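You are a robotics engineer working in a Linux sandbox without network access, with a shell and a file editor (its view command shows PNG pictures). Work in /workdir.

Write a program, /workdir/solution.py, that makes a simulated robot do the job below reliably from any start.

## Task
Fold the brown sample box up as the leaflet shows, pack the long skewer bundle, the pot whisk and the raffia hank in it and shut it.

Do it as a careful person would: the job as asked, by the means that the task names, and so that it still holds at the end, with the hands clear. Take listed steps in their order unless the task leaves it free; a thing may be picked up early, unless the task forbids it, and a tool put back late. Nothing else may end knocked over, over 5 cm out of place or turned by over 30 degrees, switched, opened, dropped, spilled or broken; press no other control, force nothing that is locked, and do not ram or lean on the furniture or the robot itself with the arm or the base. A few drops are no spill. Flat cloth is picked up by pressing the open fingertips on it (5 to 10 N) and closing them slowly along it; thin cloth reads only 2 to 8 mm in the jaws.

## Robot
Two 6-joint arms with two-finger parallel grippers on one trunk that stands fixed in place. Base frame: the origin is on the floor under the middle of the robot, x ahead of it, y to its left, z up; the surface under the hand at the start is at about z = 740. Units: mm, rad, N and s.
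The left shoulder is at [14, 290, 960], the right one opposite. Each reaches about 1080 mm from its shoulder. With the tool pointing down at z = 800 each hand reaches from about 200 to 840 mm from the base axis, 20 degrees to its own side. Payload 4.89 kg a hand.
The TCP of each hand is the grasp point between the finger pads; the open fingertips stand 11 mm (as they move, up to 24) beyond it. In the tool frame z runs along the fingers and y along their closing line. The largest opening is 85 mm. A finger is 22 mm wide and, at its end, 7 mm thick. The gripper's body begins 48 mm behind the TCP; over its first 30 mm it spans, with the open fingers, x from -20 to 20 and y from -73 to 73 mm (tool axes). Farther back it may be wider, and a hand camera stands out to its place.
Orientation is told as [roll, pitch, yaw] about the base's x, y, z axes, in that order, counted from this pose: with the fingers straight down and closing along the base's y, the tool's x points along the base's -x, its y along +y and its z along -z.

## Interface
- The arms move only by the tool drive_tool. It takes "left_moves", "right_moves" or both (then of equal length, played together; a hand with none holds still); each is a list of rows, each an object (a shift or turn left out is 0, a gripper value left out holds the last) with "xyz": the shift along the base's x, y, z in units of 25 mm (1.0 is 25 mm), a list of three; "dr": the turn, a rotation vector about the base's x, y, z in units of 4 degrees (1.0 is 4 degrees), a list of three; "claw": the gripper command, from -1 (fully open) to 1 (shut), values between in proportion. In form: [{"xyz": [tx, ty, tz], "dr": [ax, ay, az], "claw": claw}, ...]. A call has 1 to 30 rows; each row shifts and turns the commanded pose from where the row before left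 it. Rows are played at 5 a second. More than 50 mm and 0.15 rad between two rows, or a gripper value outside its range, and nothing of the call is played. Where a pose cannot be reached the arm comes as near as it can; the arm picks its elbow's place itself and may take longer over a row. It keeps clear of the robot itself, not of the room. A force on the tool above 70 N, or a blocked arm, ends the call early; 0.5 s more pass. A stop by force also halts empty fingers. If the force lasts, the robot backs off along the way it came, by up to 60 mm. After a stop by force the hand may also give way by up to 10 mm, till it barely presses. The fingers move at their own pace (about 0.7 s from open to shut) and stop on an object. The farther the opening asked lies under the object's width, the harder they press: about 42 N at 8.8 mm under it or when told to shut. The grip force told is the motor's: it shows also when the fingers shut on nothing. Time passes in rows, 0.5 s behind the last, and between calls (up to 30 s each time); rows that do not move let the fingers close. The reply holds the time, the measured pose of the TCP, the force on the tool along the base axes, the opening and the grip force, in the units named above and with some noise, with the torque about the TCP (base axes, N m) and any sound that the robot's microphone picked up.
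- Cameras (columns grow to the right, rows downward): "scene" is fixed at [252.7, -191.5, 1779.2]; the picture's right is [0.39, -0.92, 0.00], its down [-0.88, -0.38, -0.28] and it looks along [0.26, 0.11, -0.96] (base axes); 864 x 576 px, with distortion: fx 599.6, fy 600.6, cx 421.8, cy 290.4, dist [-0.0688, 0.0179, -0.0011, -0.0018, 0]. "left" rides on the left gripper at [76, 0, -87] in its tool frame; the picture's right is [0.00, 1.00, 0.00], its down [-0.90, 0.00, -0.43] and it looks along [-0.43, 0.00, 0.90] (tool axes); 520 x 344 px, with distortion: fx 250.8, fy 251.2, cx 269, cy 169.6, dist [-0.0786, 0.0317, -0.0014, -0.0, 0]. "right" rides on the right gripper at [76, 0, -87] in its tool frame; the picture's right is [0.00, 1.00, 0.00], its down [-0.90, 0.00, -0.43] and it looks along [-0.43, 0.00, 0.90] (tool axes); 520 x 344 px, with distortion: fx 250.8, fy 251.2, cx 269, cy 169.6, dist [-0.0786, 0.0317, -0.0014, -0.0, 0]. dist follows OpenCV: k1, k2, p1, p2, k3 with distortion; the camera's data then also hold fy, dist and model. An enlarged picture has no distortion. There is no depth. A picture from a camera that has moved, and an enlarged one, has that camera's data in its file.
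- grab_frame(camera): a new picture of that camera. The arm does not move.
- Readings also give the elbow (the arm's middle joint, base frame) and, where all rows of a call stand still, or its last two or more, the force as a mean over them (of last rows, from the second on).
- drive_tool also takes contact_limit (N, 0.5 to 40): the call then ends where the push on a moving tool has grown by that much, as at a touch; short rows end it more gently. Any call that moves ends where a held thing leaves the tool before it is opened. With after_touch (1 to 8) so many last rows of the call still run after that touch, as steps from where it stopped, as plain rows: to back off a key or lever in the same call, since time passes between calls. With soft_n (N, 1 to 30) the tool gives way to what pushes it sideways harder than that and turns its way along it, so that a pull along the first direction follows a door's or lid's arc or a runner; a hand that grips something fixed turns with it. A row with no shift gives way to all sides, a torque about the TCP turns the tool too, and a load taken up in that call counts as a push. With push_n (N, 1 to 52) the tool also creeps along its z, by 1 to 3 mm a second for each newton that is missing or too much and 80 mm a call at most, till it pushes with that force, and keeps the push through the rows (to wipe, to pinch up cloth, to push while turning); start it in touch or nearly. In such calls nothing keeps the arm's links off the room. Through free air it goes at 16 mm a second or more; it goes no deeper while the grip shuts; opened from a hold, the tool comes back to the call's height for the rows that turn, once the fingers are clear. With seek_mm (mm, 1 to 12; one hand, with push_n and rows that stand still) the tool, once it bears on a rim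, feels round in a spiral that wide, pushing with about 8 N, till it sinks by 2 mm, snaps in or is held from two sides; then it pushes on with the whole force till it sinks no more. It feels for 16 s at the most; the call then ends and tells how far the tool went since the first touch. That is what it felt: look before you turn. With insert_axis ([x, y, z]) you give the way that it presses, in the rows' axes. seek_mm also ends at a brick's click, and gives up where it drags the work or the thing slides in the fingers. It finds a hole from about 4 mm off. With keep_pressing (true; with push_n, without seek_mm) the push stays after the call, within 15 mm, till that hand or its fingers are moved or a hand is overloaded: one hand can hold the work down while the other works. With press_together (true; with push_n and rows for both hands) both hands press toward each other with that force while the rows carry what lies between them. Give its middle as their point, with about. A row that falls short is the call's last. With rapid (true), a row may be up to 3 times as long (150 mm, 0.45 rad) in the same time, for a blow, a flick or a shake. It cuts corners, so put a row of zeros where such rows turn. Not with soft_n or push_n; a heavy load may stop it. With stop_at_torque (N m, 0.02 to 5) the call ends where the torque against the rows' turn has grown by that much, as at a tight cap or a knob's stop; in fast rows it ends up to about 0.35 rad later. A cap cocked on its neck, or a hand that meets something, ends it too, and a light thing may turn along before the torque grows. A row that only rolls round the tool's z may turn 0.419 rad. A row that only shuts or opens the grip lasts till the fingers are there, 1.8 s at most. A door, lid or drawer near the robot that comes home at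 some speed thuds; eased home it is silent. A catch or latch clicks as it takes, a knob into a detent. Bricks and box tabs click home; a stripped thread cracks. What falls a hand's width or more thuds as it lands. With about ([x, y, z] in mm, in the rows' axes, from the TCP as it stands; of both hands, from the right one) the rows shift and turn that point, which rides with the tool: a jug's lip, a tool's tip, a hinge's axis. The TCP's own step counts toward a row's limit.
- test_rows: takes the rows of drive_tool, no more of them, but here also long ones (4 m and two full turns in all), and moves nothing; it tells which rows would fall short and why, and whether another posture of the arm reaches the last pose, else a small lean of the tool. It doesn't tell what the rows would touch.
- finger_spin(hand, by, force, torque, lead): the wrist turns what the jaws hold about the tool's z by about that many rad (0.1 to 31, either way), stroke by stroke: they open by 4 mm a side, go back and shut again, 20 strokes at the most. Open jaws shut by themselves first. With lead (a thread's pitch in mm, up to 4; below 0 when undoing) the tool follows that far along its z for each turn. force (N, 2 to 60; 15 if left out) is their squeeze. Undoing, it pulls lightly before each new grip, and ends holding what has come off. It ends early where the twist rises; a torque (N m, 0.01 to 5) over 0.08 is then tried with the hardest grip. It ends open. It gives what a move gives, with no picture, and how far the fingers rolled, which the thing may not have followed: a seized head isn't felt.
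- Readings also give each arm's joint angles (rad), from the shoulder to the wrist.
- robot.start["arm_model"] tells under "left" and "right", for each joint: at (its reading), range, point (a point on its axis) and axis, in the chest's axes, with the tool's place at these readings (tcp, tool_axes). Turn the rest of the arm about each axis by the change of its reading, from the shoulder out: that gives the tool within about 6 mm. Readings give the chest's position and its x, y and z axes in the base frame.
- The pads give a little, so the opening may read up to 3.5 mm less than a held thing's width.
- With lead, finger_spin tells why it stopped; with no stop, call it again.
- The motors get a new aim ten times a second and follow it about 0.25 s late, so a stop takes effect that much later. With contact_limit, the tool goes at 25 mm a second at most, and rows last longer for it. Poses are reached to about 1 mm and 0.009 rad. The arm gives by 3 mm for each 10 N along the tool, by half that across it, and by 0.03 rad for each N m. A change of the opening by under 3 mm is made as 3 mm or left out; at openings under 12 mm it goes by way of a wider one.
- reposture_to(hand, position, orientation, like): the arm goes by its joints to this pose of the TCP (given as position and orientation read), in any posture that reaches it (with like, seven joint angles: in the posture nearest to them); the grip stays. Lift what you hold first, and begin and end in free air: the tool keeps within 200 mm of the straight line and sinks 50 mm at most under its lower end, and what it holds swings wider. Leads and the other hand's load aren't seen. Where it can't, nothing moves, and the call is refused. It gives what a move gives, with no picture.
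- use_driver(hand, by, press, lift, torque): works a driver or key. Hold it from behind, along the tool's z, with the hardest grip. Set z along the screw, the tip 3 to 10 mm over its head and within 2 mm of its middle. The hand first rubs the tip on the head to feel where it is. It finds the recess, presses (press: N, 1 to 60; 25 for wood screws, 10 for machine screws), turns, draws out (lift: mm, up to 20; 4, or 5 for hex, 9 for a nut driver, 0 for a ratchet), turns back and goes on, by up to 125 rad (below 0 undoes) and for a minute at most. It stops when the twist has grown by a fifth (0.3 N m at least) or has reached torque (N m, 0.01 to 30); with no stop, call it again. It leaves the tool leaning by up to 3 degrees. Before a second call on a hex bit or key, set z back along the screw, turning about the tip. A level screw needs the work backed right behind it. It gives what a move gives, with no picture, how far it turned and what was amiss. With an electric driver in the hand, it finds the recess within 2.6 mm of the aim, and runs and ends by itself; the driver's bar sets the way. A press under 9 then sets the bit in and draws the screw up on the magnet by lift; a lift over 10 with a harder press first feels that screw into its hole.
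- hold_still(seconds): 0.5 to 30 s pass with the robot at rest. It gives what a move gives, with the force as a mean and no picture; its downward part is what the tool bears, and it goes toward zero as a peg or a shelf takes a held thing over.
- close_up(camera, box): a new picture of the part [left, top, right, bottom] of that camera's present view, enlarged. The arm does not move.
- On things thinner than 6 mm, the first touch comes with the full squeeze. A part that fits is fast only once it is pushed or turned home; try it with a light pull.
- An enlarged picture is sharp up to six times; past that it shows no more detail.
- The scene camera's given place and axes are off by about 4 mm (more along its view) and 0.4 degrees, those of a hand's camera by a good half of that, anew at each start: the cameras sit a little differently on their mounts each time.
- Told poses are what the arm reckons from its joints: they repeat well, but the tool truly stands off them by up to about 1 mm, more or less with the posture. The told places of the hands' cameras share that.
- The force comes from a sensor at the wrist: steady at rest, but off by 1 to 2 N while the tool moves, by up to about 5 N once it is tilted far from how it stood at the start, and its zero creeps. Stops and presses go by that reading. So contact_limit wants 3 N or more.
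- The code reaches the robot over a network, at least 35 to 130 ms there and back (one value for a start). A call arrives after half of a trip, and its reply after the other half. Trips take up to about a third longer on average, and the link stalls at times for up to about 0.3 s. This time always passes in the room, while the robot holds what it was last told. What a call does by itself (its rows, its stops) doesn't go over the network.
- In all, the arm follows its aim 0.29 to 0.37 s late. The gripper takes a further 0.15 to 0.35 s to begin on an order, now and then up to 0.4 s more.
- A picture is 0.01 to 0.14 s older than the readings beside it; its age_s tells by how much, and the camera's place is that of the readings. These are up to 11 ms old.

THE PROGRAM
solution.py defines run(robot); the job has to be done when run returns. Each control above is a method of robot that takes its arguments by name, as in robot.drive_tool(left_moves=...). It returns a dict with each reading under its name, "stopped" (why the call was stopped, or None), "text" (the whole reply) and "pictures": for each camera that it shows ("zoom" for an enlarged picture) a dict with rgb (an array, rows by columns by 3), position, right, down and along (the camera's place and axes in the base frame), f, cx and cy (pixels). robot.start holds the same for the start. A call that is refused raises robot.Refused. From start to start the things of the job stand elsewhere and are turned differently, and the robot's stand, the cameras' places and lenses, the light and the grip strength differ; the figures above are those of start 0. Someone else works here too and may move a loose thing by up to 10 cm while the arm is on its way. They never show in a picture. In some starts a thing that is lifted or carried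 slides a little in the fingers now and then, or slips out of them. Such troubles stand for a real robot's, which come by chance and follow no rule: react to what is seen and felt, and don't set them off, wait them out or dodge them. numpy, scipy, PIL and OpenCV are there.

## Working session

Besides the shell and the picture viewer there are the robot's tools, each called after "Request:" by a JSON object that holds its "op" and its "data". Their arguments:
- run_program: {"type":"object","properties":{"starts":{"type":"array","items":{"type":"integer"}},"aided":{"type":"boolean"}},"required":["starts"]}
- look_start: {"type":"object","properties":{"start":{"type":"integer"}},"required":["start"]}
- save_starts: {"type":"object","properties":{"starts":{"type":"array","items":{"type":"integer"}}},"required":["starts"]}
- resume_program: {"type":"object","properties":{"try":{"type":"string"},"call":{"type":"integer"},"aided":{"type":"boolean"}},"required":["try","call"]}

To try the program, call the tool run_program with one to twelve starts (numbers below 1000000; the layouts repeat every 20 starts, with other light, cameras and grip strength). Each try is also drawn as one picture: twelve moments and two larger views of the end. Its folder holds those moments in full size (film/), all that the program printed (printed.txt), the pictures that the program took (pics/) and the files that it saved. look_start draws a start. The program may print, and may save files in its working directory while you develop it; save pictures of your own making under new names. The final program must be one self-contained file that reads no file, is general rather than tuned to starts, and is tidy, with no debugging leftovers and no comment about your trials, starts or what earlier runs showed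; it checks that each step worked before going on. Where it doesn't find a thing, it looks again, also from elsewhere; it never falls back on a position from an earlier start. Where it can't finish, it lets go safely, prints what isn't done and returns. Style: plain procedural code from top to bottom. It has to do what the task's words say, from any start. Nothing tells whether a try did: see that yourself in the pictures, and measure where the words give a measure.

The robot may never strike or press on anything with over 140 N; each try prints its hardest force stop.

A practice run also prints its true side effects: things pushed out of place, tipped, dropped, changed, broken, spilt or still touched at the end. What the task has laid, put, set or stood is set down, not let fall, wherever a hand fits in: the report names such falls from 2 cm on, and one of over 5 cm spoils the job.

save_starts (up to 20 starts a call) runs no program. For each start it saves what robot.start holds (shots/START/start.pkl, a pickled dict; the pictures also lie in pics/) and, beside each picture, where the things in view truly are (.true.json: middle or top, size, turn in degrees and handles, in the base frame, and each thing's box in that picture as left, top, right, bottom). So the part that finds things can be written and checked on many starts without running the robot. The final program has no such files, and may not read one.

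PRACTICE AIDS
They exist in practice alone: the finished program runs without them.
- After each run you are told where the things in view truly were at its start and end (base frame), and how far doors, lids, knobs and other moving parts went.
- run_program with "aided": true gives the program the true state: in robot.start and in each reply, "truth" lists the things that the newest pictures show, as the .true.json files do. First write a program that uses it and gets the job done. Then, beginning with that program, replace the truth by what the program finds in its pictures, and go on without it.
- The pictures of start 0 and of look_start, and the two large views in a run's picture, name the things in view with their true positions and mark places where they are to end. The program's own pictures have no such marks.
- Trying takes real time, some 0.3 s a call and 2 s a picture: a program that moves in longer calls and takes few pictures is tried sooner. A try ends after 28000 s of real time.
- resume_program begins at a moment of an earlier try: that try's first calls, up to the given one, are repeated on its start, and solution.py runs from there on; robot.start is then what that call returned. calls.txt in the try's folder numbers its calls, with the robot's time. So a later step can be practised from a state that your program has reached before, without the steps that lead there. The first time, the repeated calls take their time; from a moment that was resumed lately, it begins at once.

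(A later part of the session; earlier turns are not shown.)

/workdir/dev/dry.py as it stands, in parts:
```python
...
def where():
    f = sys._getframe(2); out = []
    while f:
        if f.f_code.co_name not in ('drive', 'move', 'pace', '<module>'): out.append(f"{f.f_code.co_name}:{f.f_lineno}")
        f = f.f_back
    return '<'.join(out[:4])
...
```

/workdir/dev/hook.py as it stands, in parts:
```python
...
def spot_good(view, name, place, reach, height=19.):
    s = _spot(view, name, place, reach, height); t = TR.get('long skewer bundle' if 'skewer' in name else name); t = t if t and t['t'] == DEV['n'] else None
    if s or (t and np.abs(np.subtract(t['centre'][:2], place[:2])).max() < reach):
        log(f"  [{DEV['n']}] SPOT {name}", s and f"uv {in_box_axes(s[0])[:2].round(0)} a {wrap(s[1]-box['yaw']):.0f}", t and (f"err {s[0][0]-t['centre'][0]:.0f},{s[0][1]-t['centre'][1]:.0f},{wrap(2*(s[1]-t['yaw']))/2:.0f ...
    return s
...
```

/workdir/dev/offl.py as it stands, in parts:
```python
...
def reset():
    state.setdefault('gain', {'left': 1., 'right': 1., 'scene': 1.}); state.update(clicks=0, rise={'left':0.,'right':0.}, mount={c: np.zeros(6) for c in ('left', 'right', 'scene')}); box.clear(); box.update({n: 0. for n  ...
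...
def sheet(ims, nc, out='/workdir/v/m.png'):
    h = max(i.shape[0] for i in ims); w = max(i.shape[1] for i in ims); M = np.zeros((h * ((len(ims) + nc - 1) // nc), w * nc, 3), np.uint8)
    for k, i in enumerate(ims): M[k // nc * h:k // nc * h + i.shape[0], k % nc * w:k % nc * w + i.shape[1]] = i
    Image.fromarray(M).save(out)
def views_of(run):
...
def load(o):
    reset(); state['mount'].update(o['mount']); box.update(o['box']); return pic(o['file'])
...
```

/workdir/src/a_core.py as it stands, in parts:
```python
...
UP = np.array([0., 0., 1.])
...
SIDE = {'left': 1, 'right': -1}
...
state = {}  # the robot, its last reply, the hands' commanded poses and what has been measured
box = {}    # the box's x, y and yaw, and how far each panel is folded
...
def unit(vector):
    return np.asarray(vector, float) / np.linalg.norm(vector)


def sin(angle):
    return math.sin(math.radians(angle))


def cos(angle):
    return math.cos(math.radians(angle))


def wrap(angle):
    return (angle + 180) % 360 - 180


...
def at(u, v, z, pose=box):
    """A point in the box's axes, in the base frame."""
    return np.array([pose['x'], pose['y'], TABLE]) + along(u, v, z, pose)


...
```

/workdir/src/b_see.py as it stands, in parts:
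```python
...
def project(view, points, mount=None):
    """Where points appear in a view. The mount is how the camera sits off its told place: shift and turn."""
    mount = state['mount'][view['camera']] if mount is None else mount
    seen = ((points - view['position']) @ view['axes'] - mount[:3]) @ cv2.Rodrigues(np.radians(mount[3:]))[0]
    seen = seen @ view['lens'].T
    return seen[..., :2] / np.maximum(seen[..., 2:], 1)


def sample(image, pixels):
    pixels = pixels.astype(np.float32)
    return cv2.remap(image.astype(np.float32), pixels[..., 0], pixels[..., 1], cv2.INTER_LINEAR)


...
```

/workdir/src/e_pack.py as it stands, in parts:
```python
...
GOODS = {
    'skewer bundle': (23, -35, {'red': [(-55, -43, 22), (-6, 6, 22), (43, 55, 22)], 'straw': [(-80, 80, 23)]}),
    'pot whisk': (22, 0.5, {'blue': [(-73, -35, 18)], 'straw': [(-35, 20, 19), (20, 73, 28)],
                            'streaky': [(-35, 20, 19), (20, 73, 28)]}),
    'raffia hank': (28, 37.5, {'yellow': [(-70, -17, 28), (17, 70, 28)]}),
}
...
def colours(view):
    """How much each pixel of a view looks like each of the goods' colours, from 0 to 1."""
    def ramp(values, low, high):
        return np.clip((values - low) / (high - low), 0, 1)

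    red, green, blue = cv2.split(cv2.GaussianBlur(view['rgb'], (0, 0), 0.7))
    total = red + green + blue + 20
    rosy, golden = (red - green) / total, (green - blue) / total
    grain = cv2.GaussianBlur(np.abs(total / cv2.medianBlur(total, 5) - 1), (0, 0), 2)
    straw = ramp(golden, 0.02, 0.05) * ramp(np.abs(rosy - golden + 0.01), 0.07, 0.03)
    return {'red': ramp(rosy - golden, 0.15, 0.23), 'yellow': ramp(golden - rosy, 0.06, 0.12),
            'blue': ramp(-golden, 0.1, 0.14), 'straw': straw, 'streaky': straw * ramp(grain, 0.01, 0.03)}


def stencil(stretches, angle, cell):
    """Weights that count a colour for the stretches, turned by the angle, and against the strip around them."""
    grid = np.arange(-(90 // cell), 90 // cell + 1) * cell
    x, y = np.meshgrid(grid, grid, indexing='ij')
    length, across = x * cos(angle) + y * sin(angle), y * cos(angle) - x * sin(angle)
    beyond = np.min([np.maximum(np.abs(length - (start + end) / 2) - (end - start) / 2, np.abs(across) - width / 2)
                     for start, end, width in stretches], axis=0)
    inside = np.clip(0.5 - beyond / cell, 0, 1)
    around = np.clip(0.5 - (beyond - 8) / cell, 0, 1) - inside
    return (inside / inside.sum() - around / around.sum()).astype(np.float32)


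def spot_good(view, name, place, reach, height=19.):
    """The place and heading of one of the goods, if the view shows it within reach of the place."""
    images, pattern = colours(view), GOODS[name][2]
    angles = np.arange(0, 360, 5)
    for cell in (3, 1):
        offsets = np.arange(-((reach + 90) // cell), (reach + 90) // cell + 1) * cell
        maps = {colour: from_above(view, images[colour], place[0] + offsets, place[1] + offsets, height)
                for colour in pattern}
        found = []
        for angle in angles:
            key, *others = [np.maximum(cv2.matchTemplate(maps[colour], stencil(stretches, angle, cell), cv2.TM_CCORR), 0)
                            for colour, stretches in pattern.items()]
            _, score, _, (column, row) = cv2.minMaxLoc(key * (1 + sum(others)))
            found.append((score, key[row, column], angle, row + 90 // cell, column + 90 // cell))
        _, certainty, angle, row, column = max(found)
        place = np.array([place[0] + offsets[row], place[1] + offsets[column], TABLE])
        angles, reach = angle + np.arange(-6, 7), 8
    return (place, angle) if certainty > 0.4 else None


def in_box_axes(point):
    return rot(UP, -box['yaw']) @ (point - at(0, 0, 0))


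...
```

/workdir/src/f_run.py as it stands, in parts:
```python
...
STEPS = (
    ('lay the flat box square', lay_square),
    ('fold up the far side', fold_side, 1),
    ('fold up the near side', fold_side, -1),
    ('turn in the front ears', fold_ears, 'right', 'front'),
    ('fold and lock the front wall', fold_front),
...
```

```bash
cd /workdir && for s in 104 118 101; do echo == $s; grep -E "RES|TROUBLE|pivot|stopped|gap" runs/050_start$s/log.txt | sed 's/array//g' | cut -c1-170; done
```

```text
== 104
pivot [377.4   5.7 740. ]
RES z=0.8 step=5 asked [28. 53.] 0 got [21. 38.] -1.2 F [([-2., -2.,  6.]), ([ 0., -2.,  3.])]
RES z=0.8 step=15 asked [28. 53.] 0 got [20. 36.] -1.3 F [([-1., -2.,  5.]), ([-0., -1.,  2.])]
RES z=2.0 step=5 asked [  0. -60.] 0 got [  3. -31.] -0.2 F [([-0.,  2.,  4.]), ([ 1.,  0., -0.])]
RES z=2.0 step=15 asked [ 0. 60.] 0 got [ 1. 27.] -0.7 F [([-0., -2.,  4.]), ([ 1., -1., -0.])]
RES z=-1.5 step=15 asked [-50.   0.] 0 got [-42.  -0.] 0.0 F [([4., 2., 7.]), ([ 3., -1.,  7.])]
RES z=0.8 step=8 asked [50.  0.] 0 got [25.  1.] 0.7 F [([-3.,  0.,  7.]), ([-1., -0.,  3.])]
RES z=0.8 step=8 asked [0. 0.] 30 got [-6.  1.] 1.5 F [([2., 2., 5.]), ([-1., -1.,  4.])]
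RES z=0.8 step=8 asked [0. 0.] -30 got [-1.  0.] -0.3 F [([-2.,  1.,  6.]), ([ 1., -0.,  2.])]
== 118
pivot [420.6 164.9 740. ]
RES z=0.8 step=5 asked [52. 31.] 0 got [36. 22.] 1.4 F [([-1., -1.,  2.]), ([-3., -1.,  6.])]
RES z=0.8 step=15 asked [52. 31.] 0 got [32. 20.] 1.7 F [([-2., -1.,  5.]), ([-3., -1.,  4.])]
RES z=2.0 step=5 asked [  0. -60.] 0 got [  0. -39.] 0.2 F [([-0.,  0., -0.]), ([-0.,  2.,  3.])]
RES z=2.0 step=15 asked [ 0. 60.] 0 got [ 1. 30.] -0.3 F [([0., 0., 0.]), ([ 0., -1.,  3.])]
RES z=-1.5 step=15 asked [-50.   0.] 0 got [-41.   0.] 0.1 F [([3., 1., 6.]), ([ 3., -0.,  7.])]
RES z=0.8 step=8 asked [50.  0.] 0 got [36.  1.] 1.9 F [([-1.,  0.,  3.]), ([-3.,  0.,  6.])]
RES z=0.8 step=8 asked [0. 0.] 30 got [ 8. -0.] 3.0 F [([2., 1., 3.]), ([-4.,  1.,  4.])]
RES z=0.8 step=8 asked [0. 0.] -30 got [-14.   4.] -2.5 F [([-2., -1.,  4.]), ([ 3., -1.,  5.])]
== 101
pivot [531.1 -18.8 740. ]
RES z=0.8 step=5 asked [-14.  58.] 0 got [-10.  51.] 0.1 F [([ 2., -2.,  4.]), ([ 1., -3.,  6.])]
RES z=0.8 step=15 asked [-14.  58.] 0 got [-9. 47.] 0.1 F [([ 1., -2.,  6.]), ([ 1., -3.,  6.])]
RES z=2.0 step=5 asked [  0. -60.] 0 got [  2. -29.] -0.2 F [([-0.,  2.,  4.]), ([-0.,  0.,  0.])]
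RES z=2.0 step=15 asked [ 0. 60.] 0 got [ 2. 32.] 0.2 F [([ 0., -2.,  1.]), ([ 0., -1.,  2.])]
RES z=-1.5 step=15 asked [-50.   0.] 0 got [-43.  -0.] -0.2 F [([ 4.,  1., 10.]), ([ 4., -1.,  9.])]
RES z=0.8 step=8 asked [50.  0.] 0 got [38.  0.] -0.7 F [([-3.,  0.,  6.]), ([-1., -1.,  3.])]
RES z=0.8 step=8 asked [-0.  0.] 30 got [-3.  0.] 4.9 F [([3., 0., 5.]), ([-2., -1.,  4.])]
RES z=0.8 step=8 asked [-0.  0.] -30 got [0. 1.] -4.8 F [([-2.,  1.,  3.]), ([ 2., -0.,  3.])]
```

```bash
cd /workdir
cat dev/dry.py; cat dev/offl.py; python3 - <<'E'
import pickle,numpy as np
s=pickle.load(open('/workdir/shots/0/start.pkl','rb'))
for h in ('left','right'):
    for k,v in s['arm_model'][h].items(): print(h,k,np.round(v,2).tolist() if not isinstance(v,str) else v)
E
```

```text
"""kinematic dry run: prints hand clearances"""
import os; os.chdir('/tmp')
exec(open('/workdir/dev/offl.py').read()); exec(open('/workdir/dev/hook.py').read())
def log(*a): print(' ', where(), *a)
reset(); box.update(x=500., y=150.)
class R:
    p = {'left': high_pose('left')[:2], 'right': high_pose('right')[:2]}; t = 0
    def drive_tool(s, **kw):
        r = {'stopped': None, 'text': 'heard: click, click', 't': 0}; s.t += .6
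        for h in SIDE:
            p, A = s.p[h]
            for row in kw.get(h + '_moves', []): p = p + 25 * np.array(row.get('xyz', (0, 0, 0))); A = cv2.Rodrigues(np.radians(4. * np.array(row.get('dr', (0, 0, 0)))))[0] @ A
            s.p[h] = p, A
            r.update({h + '_position': p, h + '_orientation': Rotation.from_matrix(A @ TOOL_DOWN).as_euler('xyz'), h + '_contact_force': [0, 0, 40], h + '_opening': 20, h + '_finger_force': 30})
        s.t += .2 * max(len(kw.get(h + '_moves', [])) for h in SIDE)
        return r
state['robot'] = rb = R(); state['reply'] = rb.drive_tool()
for h in SIDE: state[h] = high_pose(h)
def snap(h): return None
seq = {}
def locate(views, guesses=({},)):
    ks = list(guesses[0])
    if ks:
        k = ks[0]; n = seq[k] = seq.get(k, -1) + 1
        if k == 'front wall': box.update(zip(ks, [(0, 0, 0), (1, 21, 0), (52, 55, 0), (90, 90, 90), (90, 90, 90)][n]))
        elif k == 'back wall': box[k], box['lid'] = [(0, 0), (16, 0), (40, 0), (48, 45), (88, 80), (88, 92)][n]
        elif k.endswith(' ear'): box[k] = 90
        else: box[k] = [0, 75 if k == 'flap' else 90][n]
    return True
def where():
    f = sys._getframe(2); out = []
    while f:
        if f.f_code.co_name not in ('drive', 'move', 'pace', '<module>'): out.append(f"{f.f_code.co_name}:{f.f_lineno}")
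        f = f.f_back
    return '<'.join(out[:4])
done = set()
def spot_good(view, name, place, reach, height=19.):
    if name in done or reach == 45: done.add(name); return at(0, GOODS[name][1], 0), 0
    return None if reach == 130 else (np.array([400, -150, 740.]), 75)
for what, step, *a in STEPS[1:]: step(*a); print(what, round(rb.t))
import sys, json, pickle, glob, time
from PIL import Image
for f in sorted(glob.glob('/workdir/src/[a-z]_*.py')): exec(compile(open(f).read(), f, 'exec'))
np.set_printoptions(suppress=True, precision=2, linewidth=200)
class Fake:
    def __init__(s, pics): s.p = pics
    def grab_frame(s, camera): return {'pictures': s.p}
def reset():
    state.setdefault('gain', {'left': 1., 'right': 1., 'scene': 1.}); state.update(clicks=0, rise={'left':0.,'right':0.}, mount={c: np.zeros(6) for c in ('left', 'right', 'scene')}); box.clear(); box.update({n: 0. for n in PANELS}, x=0., y=0., yaw=0.)
def shot(i):
    s = pickle.load(open(f'/workdir/shots/{i}/start.pkl', 'rb')); state['robot'] = Fake(s['pictures']); reset()
    T = {}
    for c in ('scene', 'left', 'right'):
        for t in json.load(open(f'/workdir/shots/{i}/pics/000_{c}.true.json'))['things']: T[t['name'].replace('brown sample box ', '')] = t
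    return {c: snap(c) for c in ('scene', 'left', 'right')}, T
def pic(path):
    c = json.load(open(path.replace('.png', '.json'))); c['rgb'] = np.array(Image.open(path).convert('RGB'))
    cam = path[:-4].split('_')[-1]; state['robot'] = Fake({cam: c}); return snap(cam)
def overlay(view, pose, k=2, span=3):
    im = cv2.resize(np.clip(view['rgb'], 0, 255).astype(np.uint8), None, fx=k, fy=k, interpolation=cv2.INTER_CUBIC)
    for p in outline_points(view, pose)[2]: cv2.circle(im, tuple(np.rint((p + .5) * k - .5).astype(int).tolist()), 1, (255, 0, 255), -1)
    for p in find_edges(view, pose, span)[2]: cv2.circle(im, tuple(np.rint((p + .5) * k - .5).astype(int).tolist()), 0, (0, 255, 0), -1)
    return im
def sheet(ims, nc, out='/workdir/v/m.png'):
    h = max(i.shape[0] for i in ims); w = max(i.shape[1] for i in ims); M = np.zeros((h * ((len(ims) + nc - 1) // nc), w * nc, 3), np.uint8)
    for k, i in enumerate(ims): M[k // nc * h:k // nc * h + i.shape[0], k % nc * w:k % nc * w + i.shape[1]] = i
    Image.fromarray(M).save(out)
def views_of(run):
    d = glob.glob(f'/workdir/runs/{run}*')[0]; out = []
    fs = [f for f in sorted(glob.glob(d + '/pics/*.png'), key=lambda f: int(f.split('/')[-1].split('_')[0])) if not f.split('/')[-1].startswith('000')]
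    with open(d + '/views.pkl', 'rb') as f:
        while True:
            try: out.append(pickle.load(f))
            except EOFError: break
    for o, f in zip(out, fs[len(fs) - len(out):]): o['file'] = f
    return out
def load(o):
    reset(); state['mount'].update(o['mount']); box.update(o['box']); return pic(o['file'])
SHORT = {'left side': 'near side', 'right side': 'far side', 'left front ear': 'near front ear', 'right front ear': 'far front ear', 'left back ear': 'near back ear', 'right back ear': 'far back ear', 'front wall': 'front wall', 'wall top': 'wall top', 'inner wall': 'inner wall', 'back wall': 'back wall', 'lid': 'lid', 'left lid wing': 'near wing', 'right lid wing': 'far wing', 'lid flap': 'flap'}
def truth(o):
    p = dict(o['box']); p.update({SHORT[n]: t['now'] for n, t in o['TR'].items() if n in SHORT})
    if o['true']: p.update(x=o['true'][0], y=o['true'][1], yaw=o['true'][2])
    return p
left at [0.34, 0.2, 0.0, 1.56, 1.76, 1.57, 0.34]
left range [[-2.97, 2.97], [-1.66, 1.95], [0.0, 0.0], [0.03, 2.86], [-1.15, 4.76], [-2.97, 2.97], [-3.05, 3.05]]
left point [[60.0, 420.0, 0.0], [13.5, 290.1, 0.0], [13.5, 290.1, 0.0], [137.0, 385.0, 416.5], [499.6, 255.1, 343.5], [456.8, 135.6, 343.5], [550.9, 101.8, 243.5]]
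left axis [[0.0, 0.0, -1.0], [0.34, 0.94, 0.0], [0.0, 0.0, 0.0], [0.34, 0.94, 0.0], [-0.34, -0.94, 0.0], [0.94, -0.34, -0.0], [0.0, 0.0, 1.0]]Traceback (most recent call last):
  File "<stdin>", line 4, in <module>
    return _wrapfunc(a, 'round', decimals=decimals, out=out)
    return _wrapit(obj, method, *args, **kwds)
    result = getattr(arr, method)(*args, **kwds)
numpy._core._exceptions._UFuncOutputCastingError: Cannot cast ufunc 'multiply' output from dtype('float64') to dtype('bool') with casting rule 'same_kind'
```

```bash
cd /workdir && python3 - <<'E'
s=open('dev/dry.py').read()
s=s.replace("reset(); box.update(x=500., y=150.)","""reset(); box.update(x=float(sys.argv[1]) if sys.argv[1:] else 500., y=float(sys.argv[2]) if sys.argv[1:] else 150.); DEV['split'] = False
FAR = {}
def stretch(h, p, A):
    s = SIDE[h]; w = p - A[:, 2] * 241.8 - (60, 420 * s, 960); r = np.hypot(*w[:2]); a = math.atan2(w[1], w[0]) + s * math.asin(min(1, 133.3 / r))
    e = np.array([math.cos(a), math.sin(a), 0]); n = np.cross(UP, e); a5 = unit(np.cross(A[:, 2], n)); w = w - 100 * a5
    return math.hypot(w @ e, w[2])""")
s=s.replace("            s.p[h] = p, A\n","""                d = stretch(h, p, A)
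                if d > 790: k = h[0] + ' ' + where(); FAR[k] = max(FAR.get(k, 0), round(d))
            s.p[h] = p, A
""").replace("for row in kw.get(h + '_moves', []): p = p","for row in kw.get(h + '_moves', []):\n                p = p")
s=s.replace("('drive', 'move', 'pace', '<module>')","('drive', 'move', 'pace', '<module>', 'drive_tool', 'travel')").replace("'<'.join(out[:4])","'<'.join(o.split(':')[0] for o in out[:3])")
s=s.replace("for what, step, *a in STEPS[1:]: step(*a); print(what, round(rb.t))","""for what, step, *a in STEPS[1:]:
    step(*a)
    if FAR: print(what, FAR); FAR.clear()
print('time', round(rb.t), '(reach limit 817)')""")
open('dev/dry.py','w').write(s)
E
for p in "470 126" "466 211" "520 150" "520 210" "520 245" "570 150"; do echo "== $p"; python3 dev/dry.py $p | cut -c1-250; done
```

```text
== 470 126
time 604 (reach limit 817)
== 466 211
fold the near wing {'r look<fold_up<fold_wing': 829, 'r prise<fold_up<fold_wing': 829}
fold the flap {'r hover<hold_down<fold_flap': 829}
time 608 (reach limit 817)
== 520 150
fold the near wing {'r look<fold_up<fold_wing': 805, 'r prise<fold_up<fold_wing': 805}
fold the flap {'r hover<hold_down<fold_flap': 805}
time 606 (reach limit 817)
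== 520 210
fold the near wing {'r look<fold_up<fold_wing': 853, 'r prise<fold_up<fold_wing': 853}
fold the flap {'r hover<hold_down<fold_flap': 853}
time 608 (reach limit 817)
== 520 245
fold the near wing {'r look<fold_up<fold_wing': 882, 'r prise<fold_up<fold_wing': 882, 'r fold_over<fold_up<fold_wing': 814}
fold the flap {'r hover<hold_down<fold_flap': 882}
time 610 (reach limit 817)
== 570 150
fold the near wing {'r look<fold_up<fold_wing': 832, 'r prise<fold_up<fold_wing': 832}
fold the flap {'r hover<hold_down<fold_flap': 832}
time 607 (reach limit 817)
```

```bash
cd /workdir && cat > /tmp/w.py <<'E'
exec(open('/workdir/dev/offl.py').read())
V=views_of('049_start118'); ims=[]
for o in V:
    if o['n'] in (278,328,343):
        v=load(o); c=colours(v); print(o['n'],state['gain'])
        t=o['TR']['pot whisk']; p=project(v,np.array(t['centre'])); x,y=int(p[0]),int(p[1]); r=90 if o['n']>300 else 55
        sl=np.s_[max(0,y-r):y+r,max(0,x-r):x+r]
        for im in (np.clip(v['rgb'],0,255), np.dstack([c['red'],c['straw'],c['blue']])*255):
            ims.append(cv2.resize(im[sl].astype(np.uint8),(360,360)))
sheet(ims[0::2]+ims[1::2],3)
E
python3 /tmp/w.py
```

```text
278 {'left': 1.0, 'right': array([1.  , 1.02, 0.98], dtype=float32), 'scene': 1.0}
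328 {'left': 1.0, 'right': array([0.75, 0.74, 0.72], dtype=float32), 'scene': 1.0}
343 {'left': 1.0, 'right': array([0.9 , 0.88, 0.85], dtype=float32), 'scene': 1.0}
```

View /workdir/v/m.png

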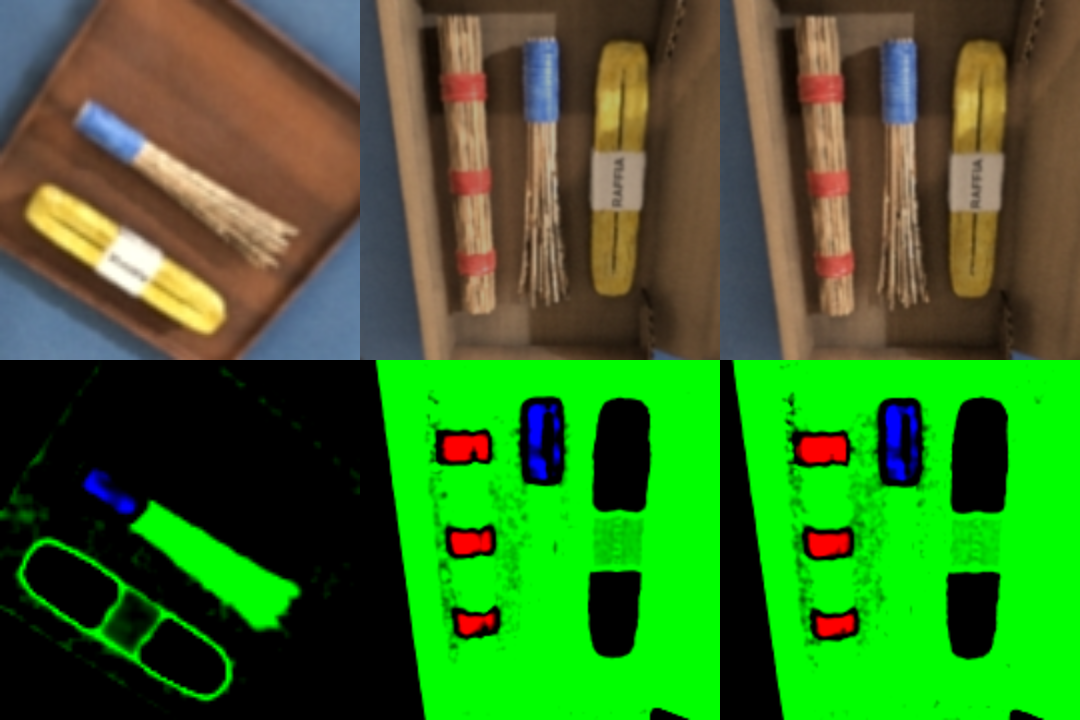

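```bash
cd /workdir && cat > /tmp/w.py <<'E'
exec(open('/workdir/dev/offl.py').read())
for run in ['049_start101','049_start102','049_start103','049_start104','049_start109','049_start118','048_start36']:
    rows=[]
    for o in views_of(run):
        t=o['TR'].get('pot whisk')
        if not t or o['camera']!='right' or o['where'].split(':')[0] not in ('pack','pick','seek_good','put_in'): continue
        v=load(o); r,g,b=cv2.split(cv2.GaussianBlur(v['rgb'],(0,0),.7)); T=r+g+b+20; f=(b-g)/T; w=(b-r)/T
        best=None
        for s in (1,-1):
            d=np.array([cos(t['yaw']),sin(t['yaw']),0])*s; n=np.cross(UP,d)
            P=np.array([[np.array(t['centre'])+UP*6+d*l+n*a for a in np.linspace(-7,7,5)] for l in np.linspace(-70,-38,9)])
            px=project(v,P); a=sample(f,px); 
            if best is None or np.median(a)>np.median(best[0]): best=(a,sample(w,px))
        tab=(v['warmth']<-0.1)
        rows.append([*np.percentile(best[0],[20,50]),*np.percentile(best[1],[20,50]),*np.percentile(f[tab],[50,95]),*np.percentile(w[tab],[50,95])])
    rows=np.array(rows)*1000; rows=rows[rows[:,1]>60]
    print(run,len(rows),'handle b-g',rows[:,:2].min(0).round(),np.median(rows[:,:2],0).round(),'b-r',rows[:,2:4].min(0).round(),np.median(rows[:,2:4],0).round(),'table b-g',rows[:,4:6].max(0).round(),'b-r',rows[:,6:].max(0).round())
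E
python3 /tmp/w.py
```

```text
049_start101 9 handle b-g [ 67. 124.] [103. 129.] b-r [ 75. 168.] [131. 193.] table b-g [ 82. 153.] b-r [151. 232.]
049_start102 8 handle b-g [ 23. 103.] [ 98. 143.] b-r [-16. 145.] [110. 203.] table b-g [79. 89.] b-r [145. 167.]
049_start103 8 handle b-g [ 1. 98.] [ 95. 152.] b-r [-28. 126.] [106. 207.] table b-g [77. 89.] b-r [144. 164.]
049_start104 8 handle b-g [ 32. 134.] [115. 147.] b-r [ 10. 194.] [146. 215.] table b-g [80. 92.] b-r [145. 166.]
049_start109 8 handle b-g [ 38. 112.] [ 87. 143.] b-r [ 33. 162.] [102. 203.] table b-g [78. 88.] b-r [145. 163.]
049_start118 15 handle b-g [ 71. 105.] [ 87. 116.] b-r [ 94. 158.] [117. 176.] table b-g [ 81. 150.] b-r [152. 235.]
048_start36 9 handle b-g [ 32. 106.] [ 90. 154.] b-r [ 42. 154.] [109. 225.] table b-g [ 77. 153.] b-r [146. 229.]
```

```bash
cd /workdir && sed -i "s/'blue': ramp(-golden, 0.1, 0.14)/'blue': ramp(-golden, 0.088, 0.11)/" src/e_pack.py && cat > /tmp/w.py <<'E'
exec(open('/workdir/dev/offl.py').read())
import inspect
src=open('/workdir/src/e_pack.py').read(); a=src.index('def spot_good'); b=src.index('def in_box_axes')
exec(src[a:b].replace("return (place, angle) if certainty > 0.4 else None","return place, angle, certainty"))
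for run in ['049_start101','049_start102','049_start103','049_start104','049_start109','049_start118','048_start36']:
    hit={n:[] for n in GOODS}; false={n:[0] for n in GOODS}; errs=[]
    for o in views_of(run):
        w=o['where'].split(':')[0]
        if o['camera']!='right' or w not in ('pack','seek_good'): continue
        v=load(o)
        for n in GOODS:
            t=o['TR'].get('long skewer bundle' if 'skewer' in n else n)
            place,reach=(at(0,0,0),130) if w=='pack' else (v['position']+(200,0,0),330)
            p,a,c=spot_good(v,n,place,reach)
            if t and np.hypot(*(p[:2]-t['centre'][:2]))<20: hit[n].append(c); errs.append((round(np.hypot(*(p[:2]-t['centre'][:2]))),round(abs(wrap(2*(a-t['yaw'])))/2),n[:3]))
            else: false[n].append(c)
    print(run,{n[:3]:(round(float(min(hit[n])),2),round(float(max(false[n])),2)) for n in GOODS},max(errs),max(errs,key=lambda e:e[1]))
E
time python3 /tmp/w.py
```

```text
049_start101 {'ske': (0.63, 0.45), 'pot': (0.72, 0.11), 'raf': (0.74, 0.0)} (3, 0, 'ske') (1, 1, 'raf')
049_start102 {'ske': (0.6, 0.5), 'pot': (0.68, 0.05), 'raf': (0.66, 0.0)} (4, 0, 'pot') (2, 1, 'raf')
049_start103 {'ske': (0.67, 0.46), 'pot': (0.7, 0.18), 'raf': (0.8, 0.0)} (5, 1, 'pot') (5, 1, 'pot')
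049_start104 {'ske': (0.74, 0.47), 'pot': (0.78, 0.32), 'raf': (0.82, 0.0)} (5, 6, 'pot') (5, 6, 'pot')
049_start109 {'ske': (0.73, 0.48), 'pot': (0.72, 0.14), 'raf': (0.83, 0.0)} (8, 5, 'pot') (8, 5, 'pot')
049_start118 {'ske': (0.49, 0.57), 'pot': (0.58, 0.12), 'raf': (0.73, 0.25)} (5, 5, 'pot') (5, 5, 'pot')
048_start36 {'ske': (0.67, 0.53), 'pot': (0.64, 0.26), 'raf': (0.74, 0.0)} (7, 6, 'pot') (7, 6, 'pot')
real	1m58.032s
user	1m34.387s
sys	0m1.172s
```

```bash
cd /workdir && cat > /tmp/w.py <<'E'
exec(open('/workdir/dev/offl.py').read())
src=open('/workdir/src/e_pack.py').read(); a=src.index('def spot_good'); b=src.index('def in_box_axes')
exec(src[a:b].replace("return (place, angle) if certainty > 0.4 else None","return place, angle, certainty"))
for run in ['049_start102','049_start118']:
    for o in views_of(run):
        w=o['where'].split(':')[0]
        if o['camera']!='right' or w not in ('pack','seek_good'): continue
        v=load(o); n='skewer bundle'
        t=o['TR'].get('long skewer bundle')
        place,reach=(at(0,0,0),130) if w=='pack' else (v['position']+(200,0,0),330)
        p,a,c=spot_good(v,n,place,reach)
        print(run[-3:],o['n'],w,p[:2],a,round(float(c),2),t and t['centre'], (p-place)[:2].round())
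E
python3 /tmp/w.py
```

```text
102 230 pack [380.06  15.49] 361 0.0 [542.0, -260.0, 755.0] [-137. -137.]
102 232 seek_good [ 540.4 -258.9] 210 0.6 [542.0, -260.0, 755.0] [30. 11.]
102 250 pack [508.21 113.29] 181 0.77 [508.0, 114.0, 754.0] [ -9. -37.]
102 252 seek_good [ 780.5 -319.2] 184 0.48 [508.0, 114.0, 754.0] [270. -49.]
102 270 pack [508.24 112.45] 181 0.8 [508.0, 113.0, 754.0] [ -9. -38.]
102 272 seek_good [ 781.4 -320. ] 185 0.5 [508.0, 113.0, 754.0] [271. -50.]
102 290 pack [508.   112.45] 180 0.74 [508.0, 113.0, 754.0] [ -9. -38.]
118 256 pack [327.7  39.1] 361 0.0 [410.0, -217.0, 755.0] [-137. -137.]
118 258 seek_good [ 410.  -215.9] 234 0.49 [410.0, -217.0, 755.0] [-100.   54.]
118 276 pack [458.52 142.04] 179 0.78 [457.0, 141.0, 755.0] [ -6. -33.]
118 278 seek_good [ 729.9 -371.3] 181 0.57 [457.0, 141.0, 755.0] [ 220. -101.]
118 280 seek_good [457.6 140.2] 179 0.6 [457.0, 141.0, 755.0] [-72. 170.]
118 298 pack [458.66 127.23] 178 0.8 [456.0, 127.0, 755.0] [ -6. -48.]
118 308 pack [457.68 131.44] 178 0.8 [456.0, 131.0, 755.0] [ -7. -43.]
118 310 seek_good [ 730.1 -370.9] 181 0.56 [456.0, 131.0, 755.0] [ 221. -100.]
118 328 pack [458.34 132.5 ] 178 0.74 [456.0, 131.0, 755.0] [ -6. -42.]
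118 330 seek_good [ 729.6 -370.6] 180 0.56 [456.0, 131.0, 755.0] [ 220. -101.]
118 332 seek_good [457.5 130.6] 178 0.61 [456.0, 131.0, 755.0] [-72. 160.]
118 334 seek_good [ 753.2 -373.8] 190 0.52 [456.0, 131.0, 755.0] [104.  76.]
118 336 seek_good [ 697.8 -312.4] 262 0.47 [456.0, 131.0, 755.0] [  18. -163.]
118 338 seek_good [ 787.8 -406.5] 186 0.48 [456.0, 131.0, 755.0] [ 238. -157.]
118 343 pack [458.57 132.39] 178 0.81 [456.0, 131.0, 755.0] [ -6. -42.]
```

```bash
cd /workdir && cat > /tmp/w.py <<'E'
exec(open('/workdir/dev/offl.py').read())
ims=[]
for o in views_of('049_start118'):
    if o['n'] in (258,):
        v=load(o); c=colours(v)
        for im in (np.clip(v['rgb'],0,255), np.dstack([c['red'],c['straw']*.5+c['streaky']*.5,c['blue']])*255):
            ims.append(cv2.resize(im[:, 120:440].astype(np.uint8),None,fx=1.7,fy=1.7))
sheet(ims,2)
E
python3 /tmp/w.py
```

```text
(no output)
```

View /workdir/v/m.png

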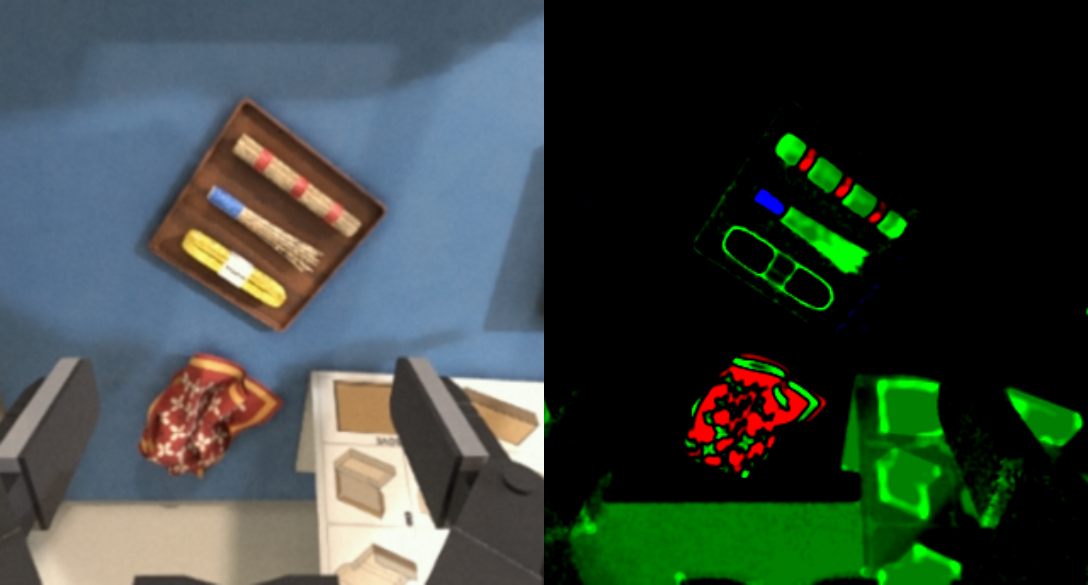

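```bash
cd /workdir && python3 - <<'E'
def sub(f,a,b):
    s=open(f).read(); assert s.count(a)==1,(f,a,s.count(a)); open(f,'w').write(s.replace(a,b))
f='src/e_pack.py'
sub(f,"def stencil(stretches, angle, cell):","def stencil(stretches, angle, cell, against):")
sub(f,"""    around = np.clip(0.5 - (beyond - 8) / cell, 0, 1) - inside
    return (inside / inside.sum() - around / around.sum()).astype(np.float32)""","""    around = np.clip(0.5 - (np.abs(beyond - 6) - 4) / cell, 0, 1)
    return (inside / inside.sum() - against * around / around.sum()).astype(np.float32)""")
sub(f,"""            key, *others = [np.maximum(cv2.matchTemplate(maps[colour], stencil(stretches, angle, cell), cv2.TM_CCORR), 0)
                            for colour, stretches in pattern.items()]
""","""            key, *others = [cv2.matchTemplate(maps[colour], stencil(pattern[colour], angle, cell, against),
                                              cv2.TM_CCORR).clip(0) for colour, against in zip(pattern, (3, 1, 1))]
""")
sub(f,"ramp(rosy - golden, 0.15, 0.23)","ramp(rosy - golden, 0.14, 0.2)")
E
cat > dev/t_goods.py <<'E'
exec(open('/workdir/dev/offl.py').read())
src=open('/workdir/src/e_pack.py').read(); a=src.index('def spot_good'); b=src.index('def in_box_axes')
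import re
exec(re.sub(r"return \(place, angle\) if certainty.*","return place, angle, certainty",src[a:b]))
for run in sys.argv[1:]:
    hit={n:[] for n in GOODS}; false={n:[0] for n in GOODS}; errs=[]
    for o in views_of(run):
        w=o['where'].split(':')[0]
        if o['camera']!='right' or w not in ('pack','seek_good'): continue
        v=load(o)
        for n in GOODS:
            t=o['TR'].get('long skewer bundle' if 'skewer' in n else n)
            place,reach=(at(0,0,0),130) if w=='pack' else (v['position']+(200,0,0),330)
            p,a,c=spot_good(v,n,place,reach)
            if t and np.hypot(*(p[:2]-t['centre'][:2]))<20: hit[n].append(c); errs.append((round(np.hypot(*(p[:2]-t['centre'][:2]))),round(abs(wrap(2*(a-t['yaw'])))/2),n[:3]))
            else: false[n].append(c)
    print(run,{n[:3]:(round(float(min(hit[n])),2),round(float(max(false[n])),2)) for n in GOODS},max(errs),max(errs,key=lambda e:e[1]))
E
python3 dev/t_goods.py 049_start101 049_start102 049_start103 049_start104 049_start109 049_start118 048_start36
```

```text
049_start101 {'ske': (0.74, 0.18), 'pot': (0.73, 0.07), 'raf': (0.71, 0.0)} (3, 0, 'ske') (1, 1, 'raf')
049_start102 {'ske': (0.71, 0.17), 'pot': (0.68, 0.05), 'raf': (0.69, 0.0)} (4, 0, 'pot') (3, 1, 'raf')
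049_start103 {'ske': (0.76, 0.17), 'pot': (0.7, 0.07), 'raf': (0.83, 0.0)} (5, 1, 'pot') (5, 1, 'pot')
049_start104 {'ske': (0.8, 0.23), 'pot': (0.79, 0.16), 'raf': (0.84, 0.0)} (4, 5, 'pot') (4, 5, 'pot')
049_start109 {'ske': (0.81, 0.17), 'pot': (0.72, 0.09), 'raf': (0.85, 0.0)} (7, 5, 'pot') (7, 5, 'pot')
049_start118 {'ske': (0.41, 0.24), 'pot': (0.04, 0.05), 'raf': (0.68, 0.26)} (6, 3, 'pot') (6, 3, 'pot')
048_start36 {'ske': (0.79, 0.19), 'pot': (0.64, 0.13), 'raf': (0.78, 0.0)} (6, 5, 'pot') (6, 5, 'pot')
```

```bash
cd /workdir && sed -i 's/^            if t and np.hypot(\*(p\[:2\]-t/            if 0.3<c<0.6 or (c<0.3 and t and np.hypot(*(p[:2]-t["centre"][:2]))<20): print("  weak",o["n"],w,n,round(float(c),2))\n&/' dev/t_goods.py && python3 dev/t_goods.py 049_start118
```

```text
  weak 332 seek_good pot whisk 0.59
  weak 336 seek_good skewer bundle 0.41
  weak 336 seek_good pot whisk 0.04
049_start118 {'ske': (0.41, 0.24), 'pot': (0.04, 0.05), 'raf': (0.68, 0.26)} (6, 3, 'pot') (6, 3, 'pot')
```

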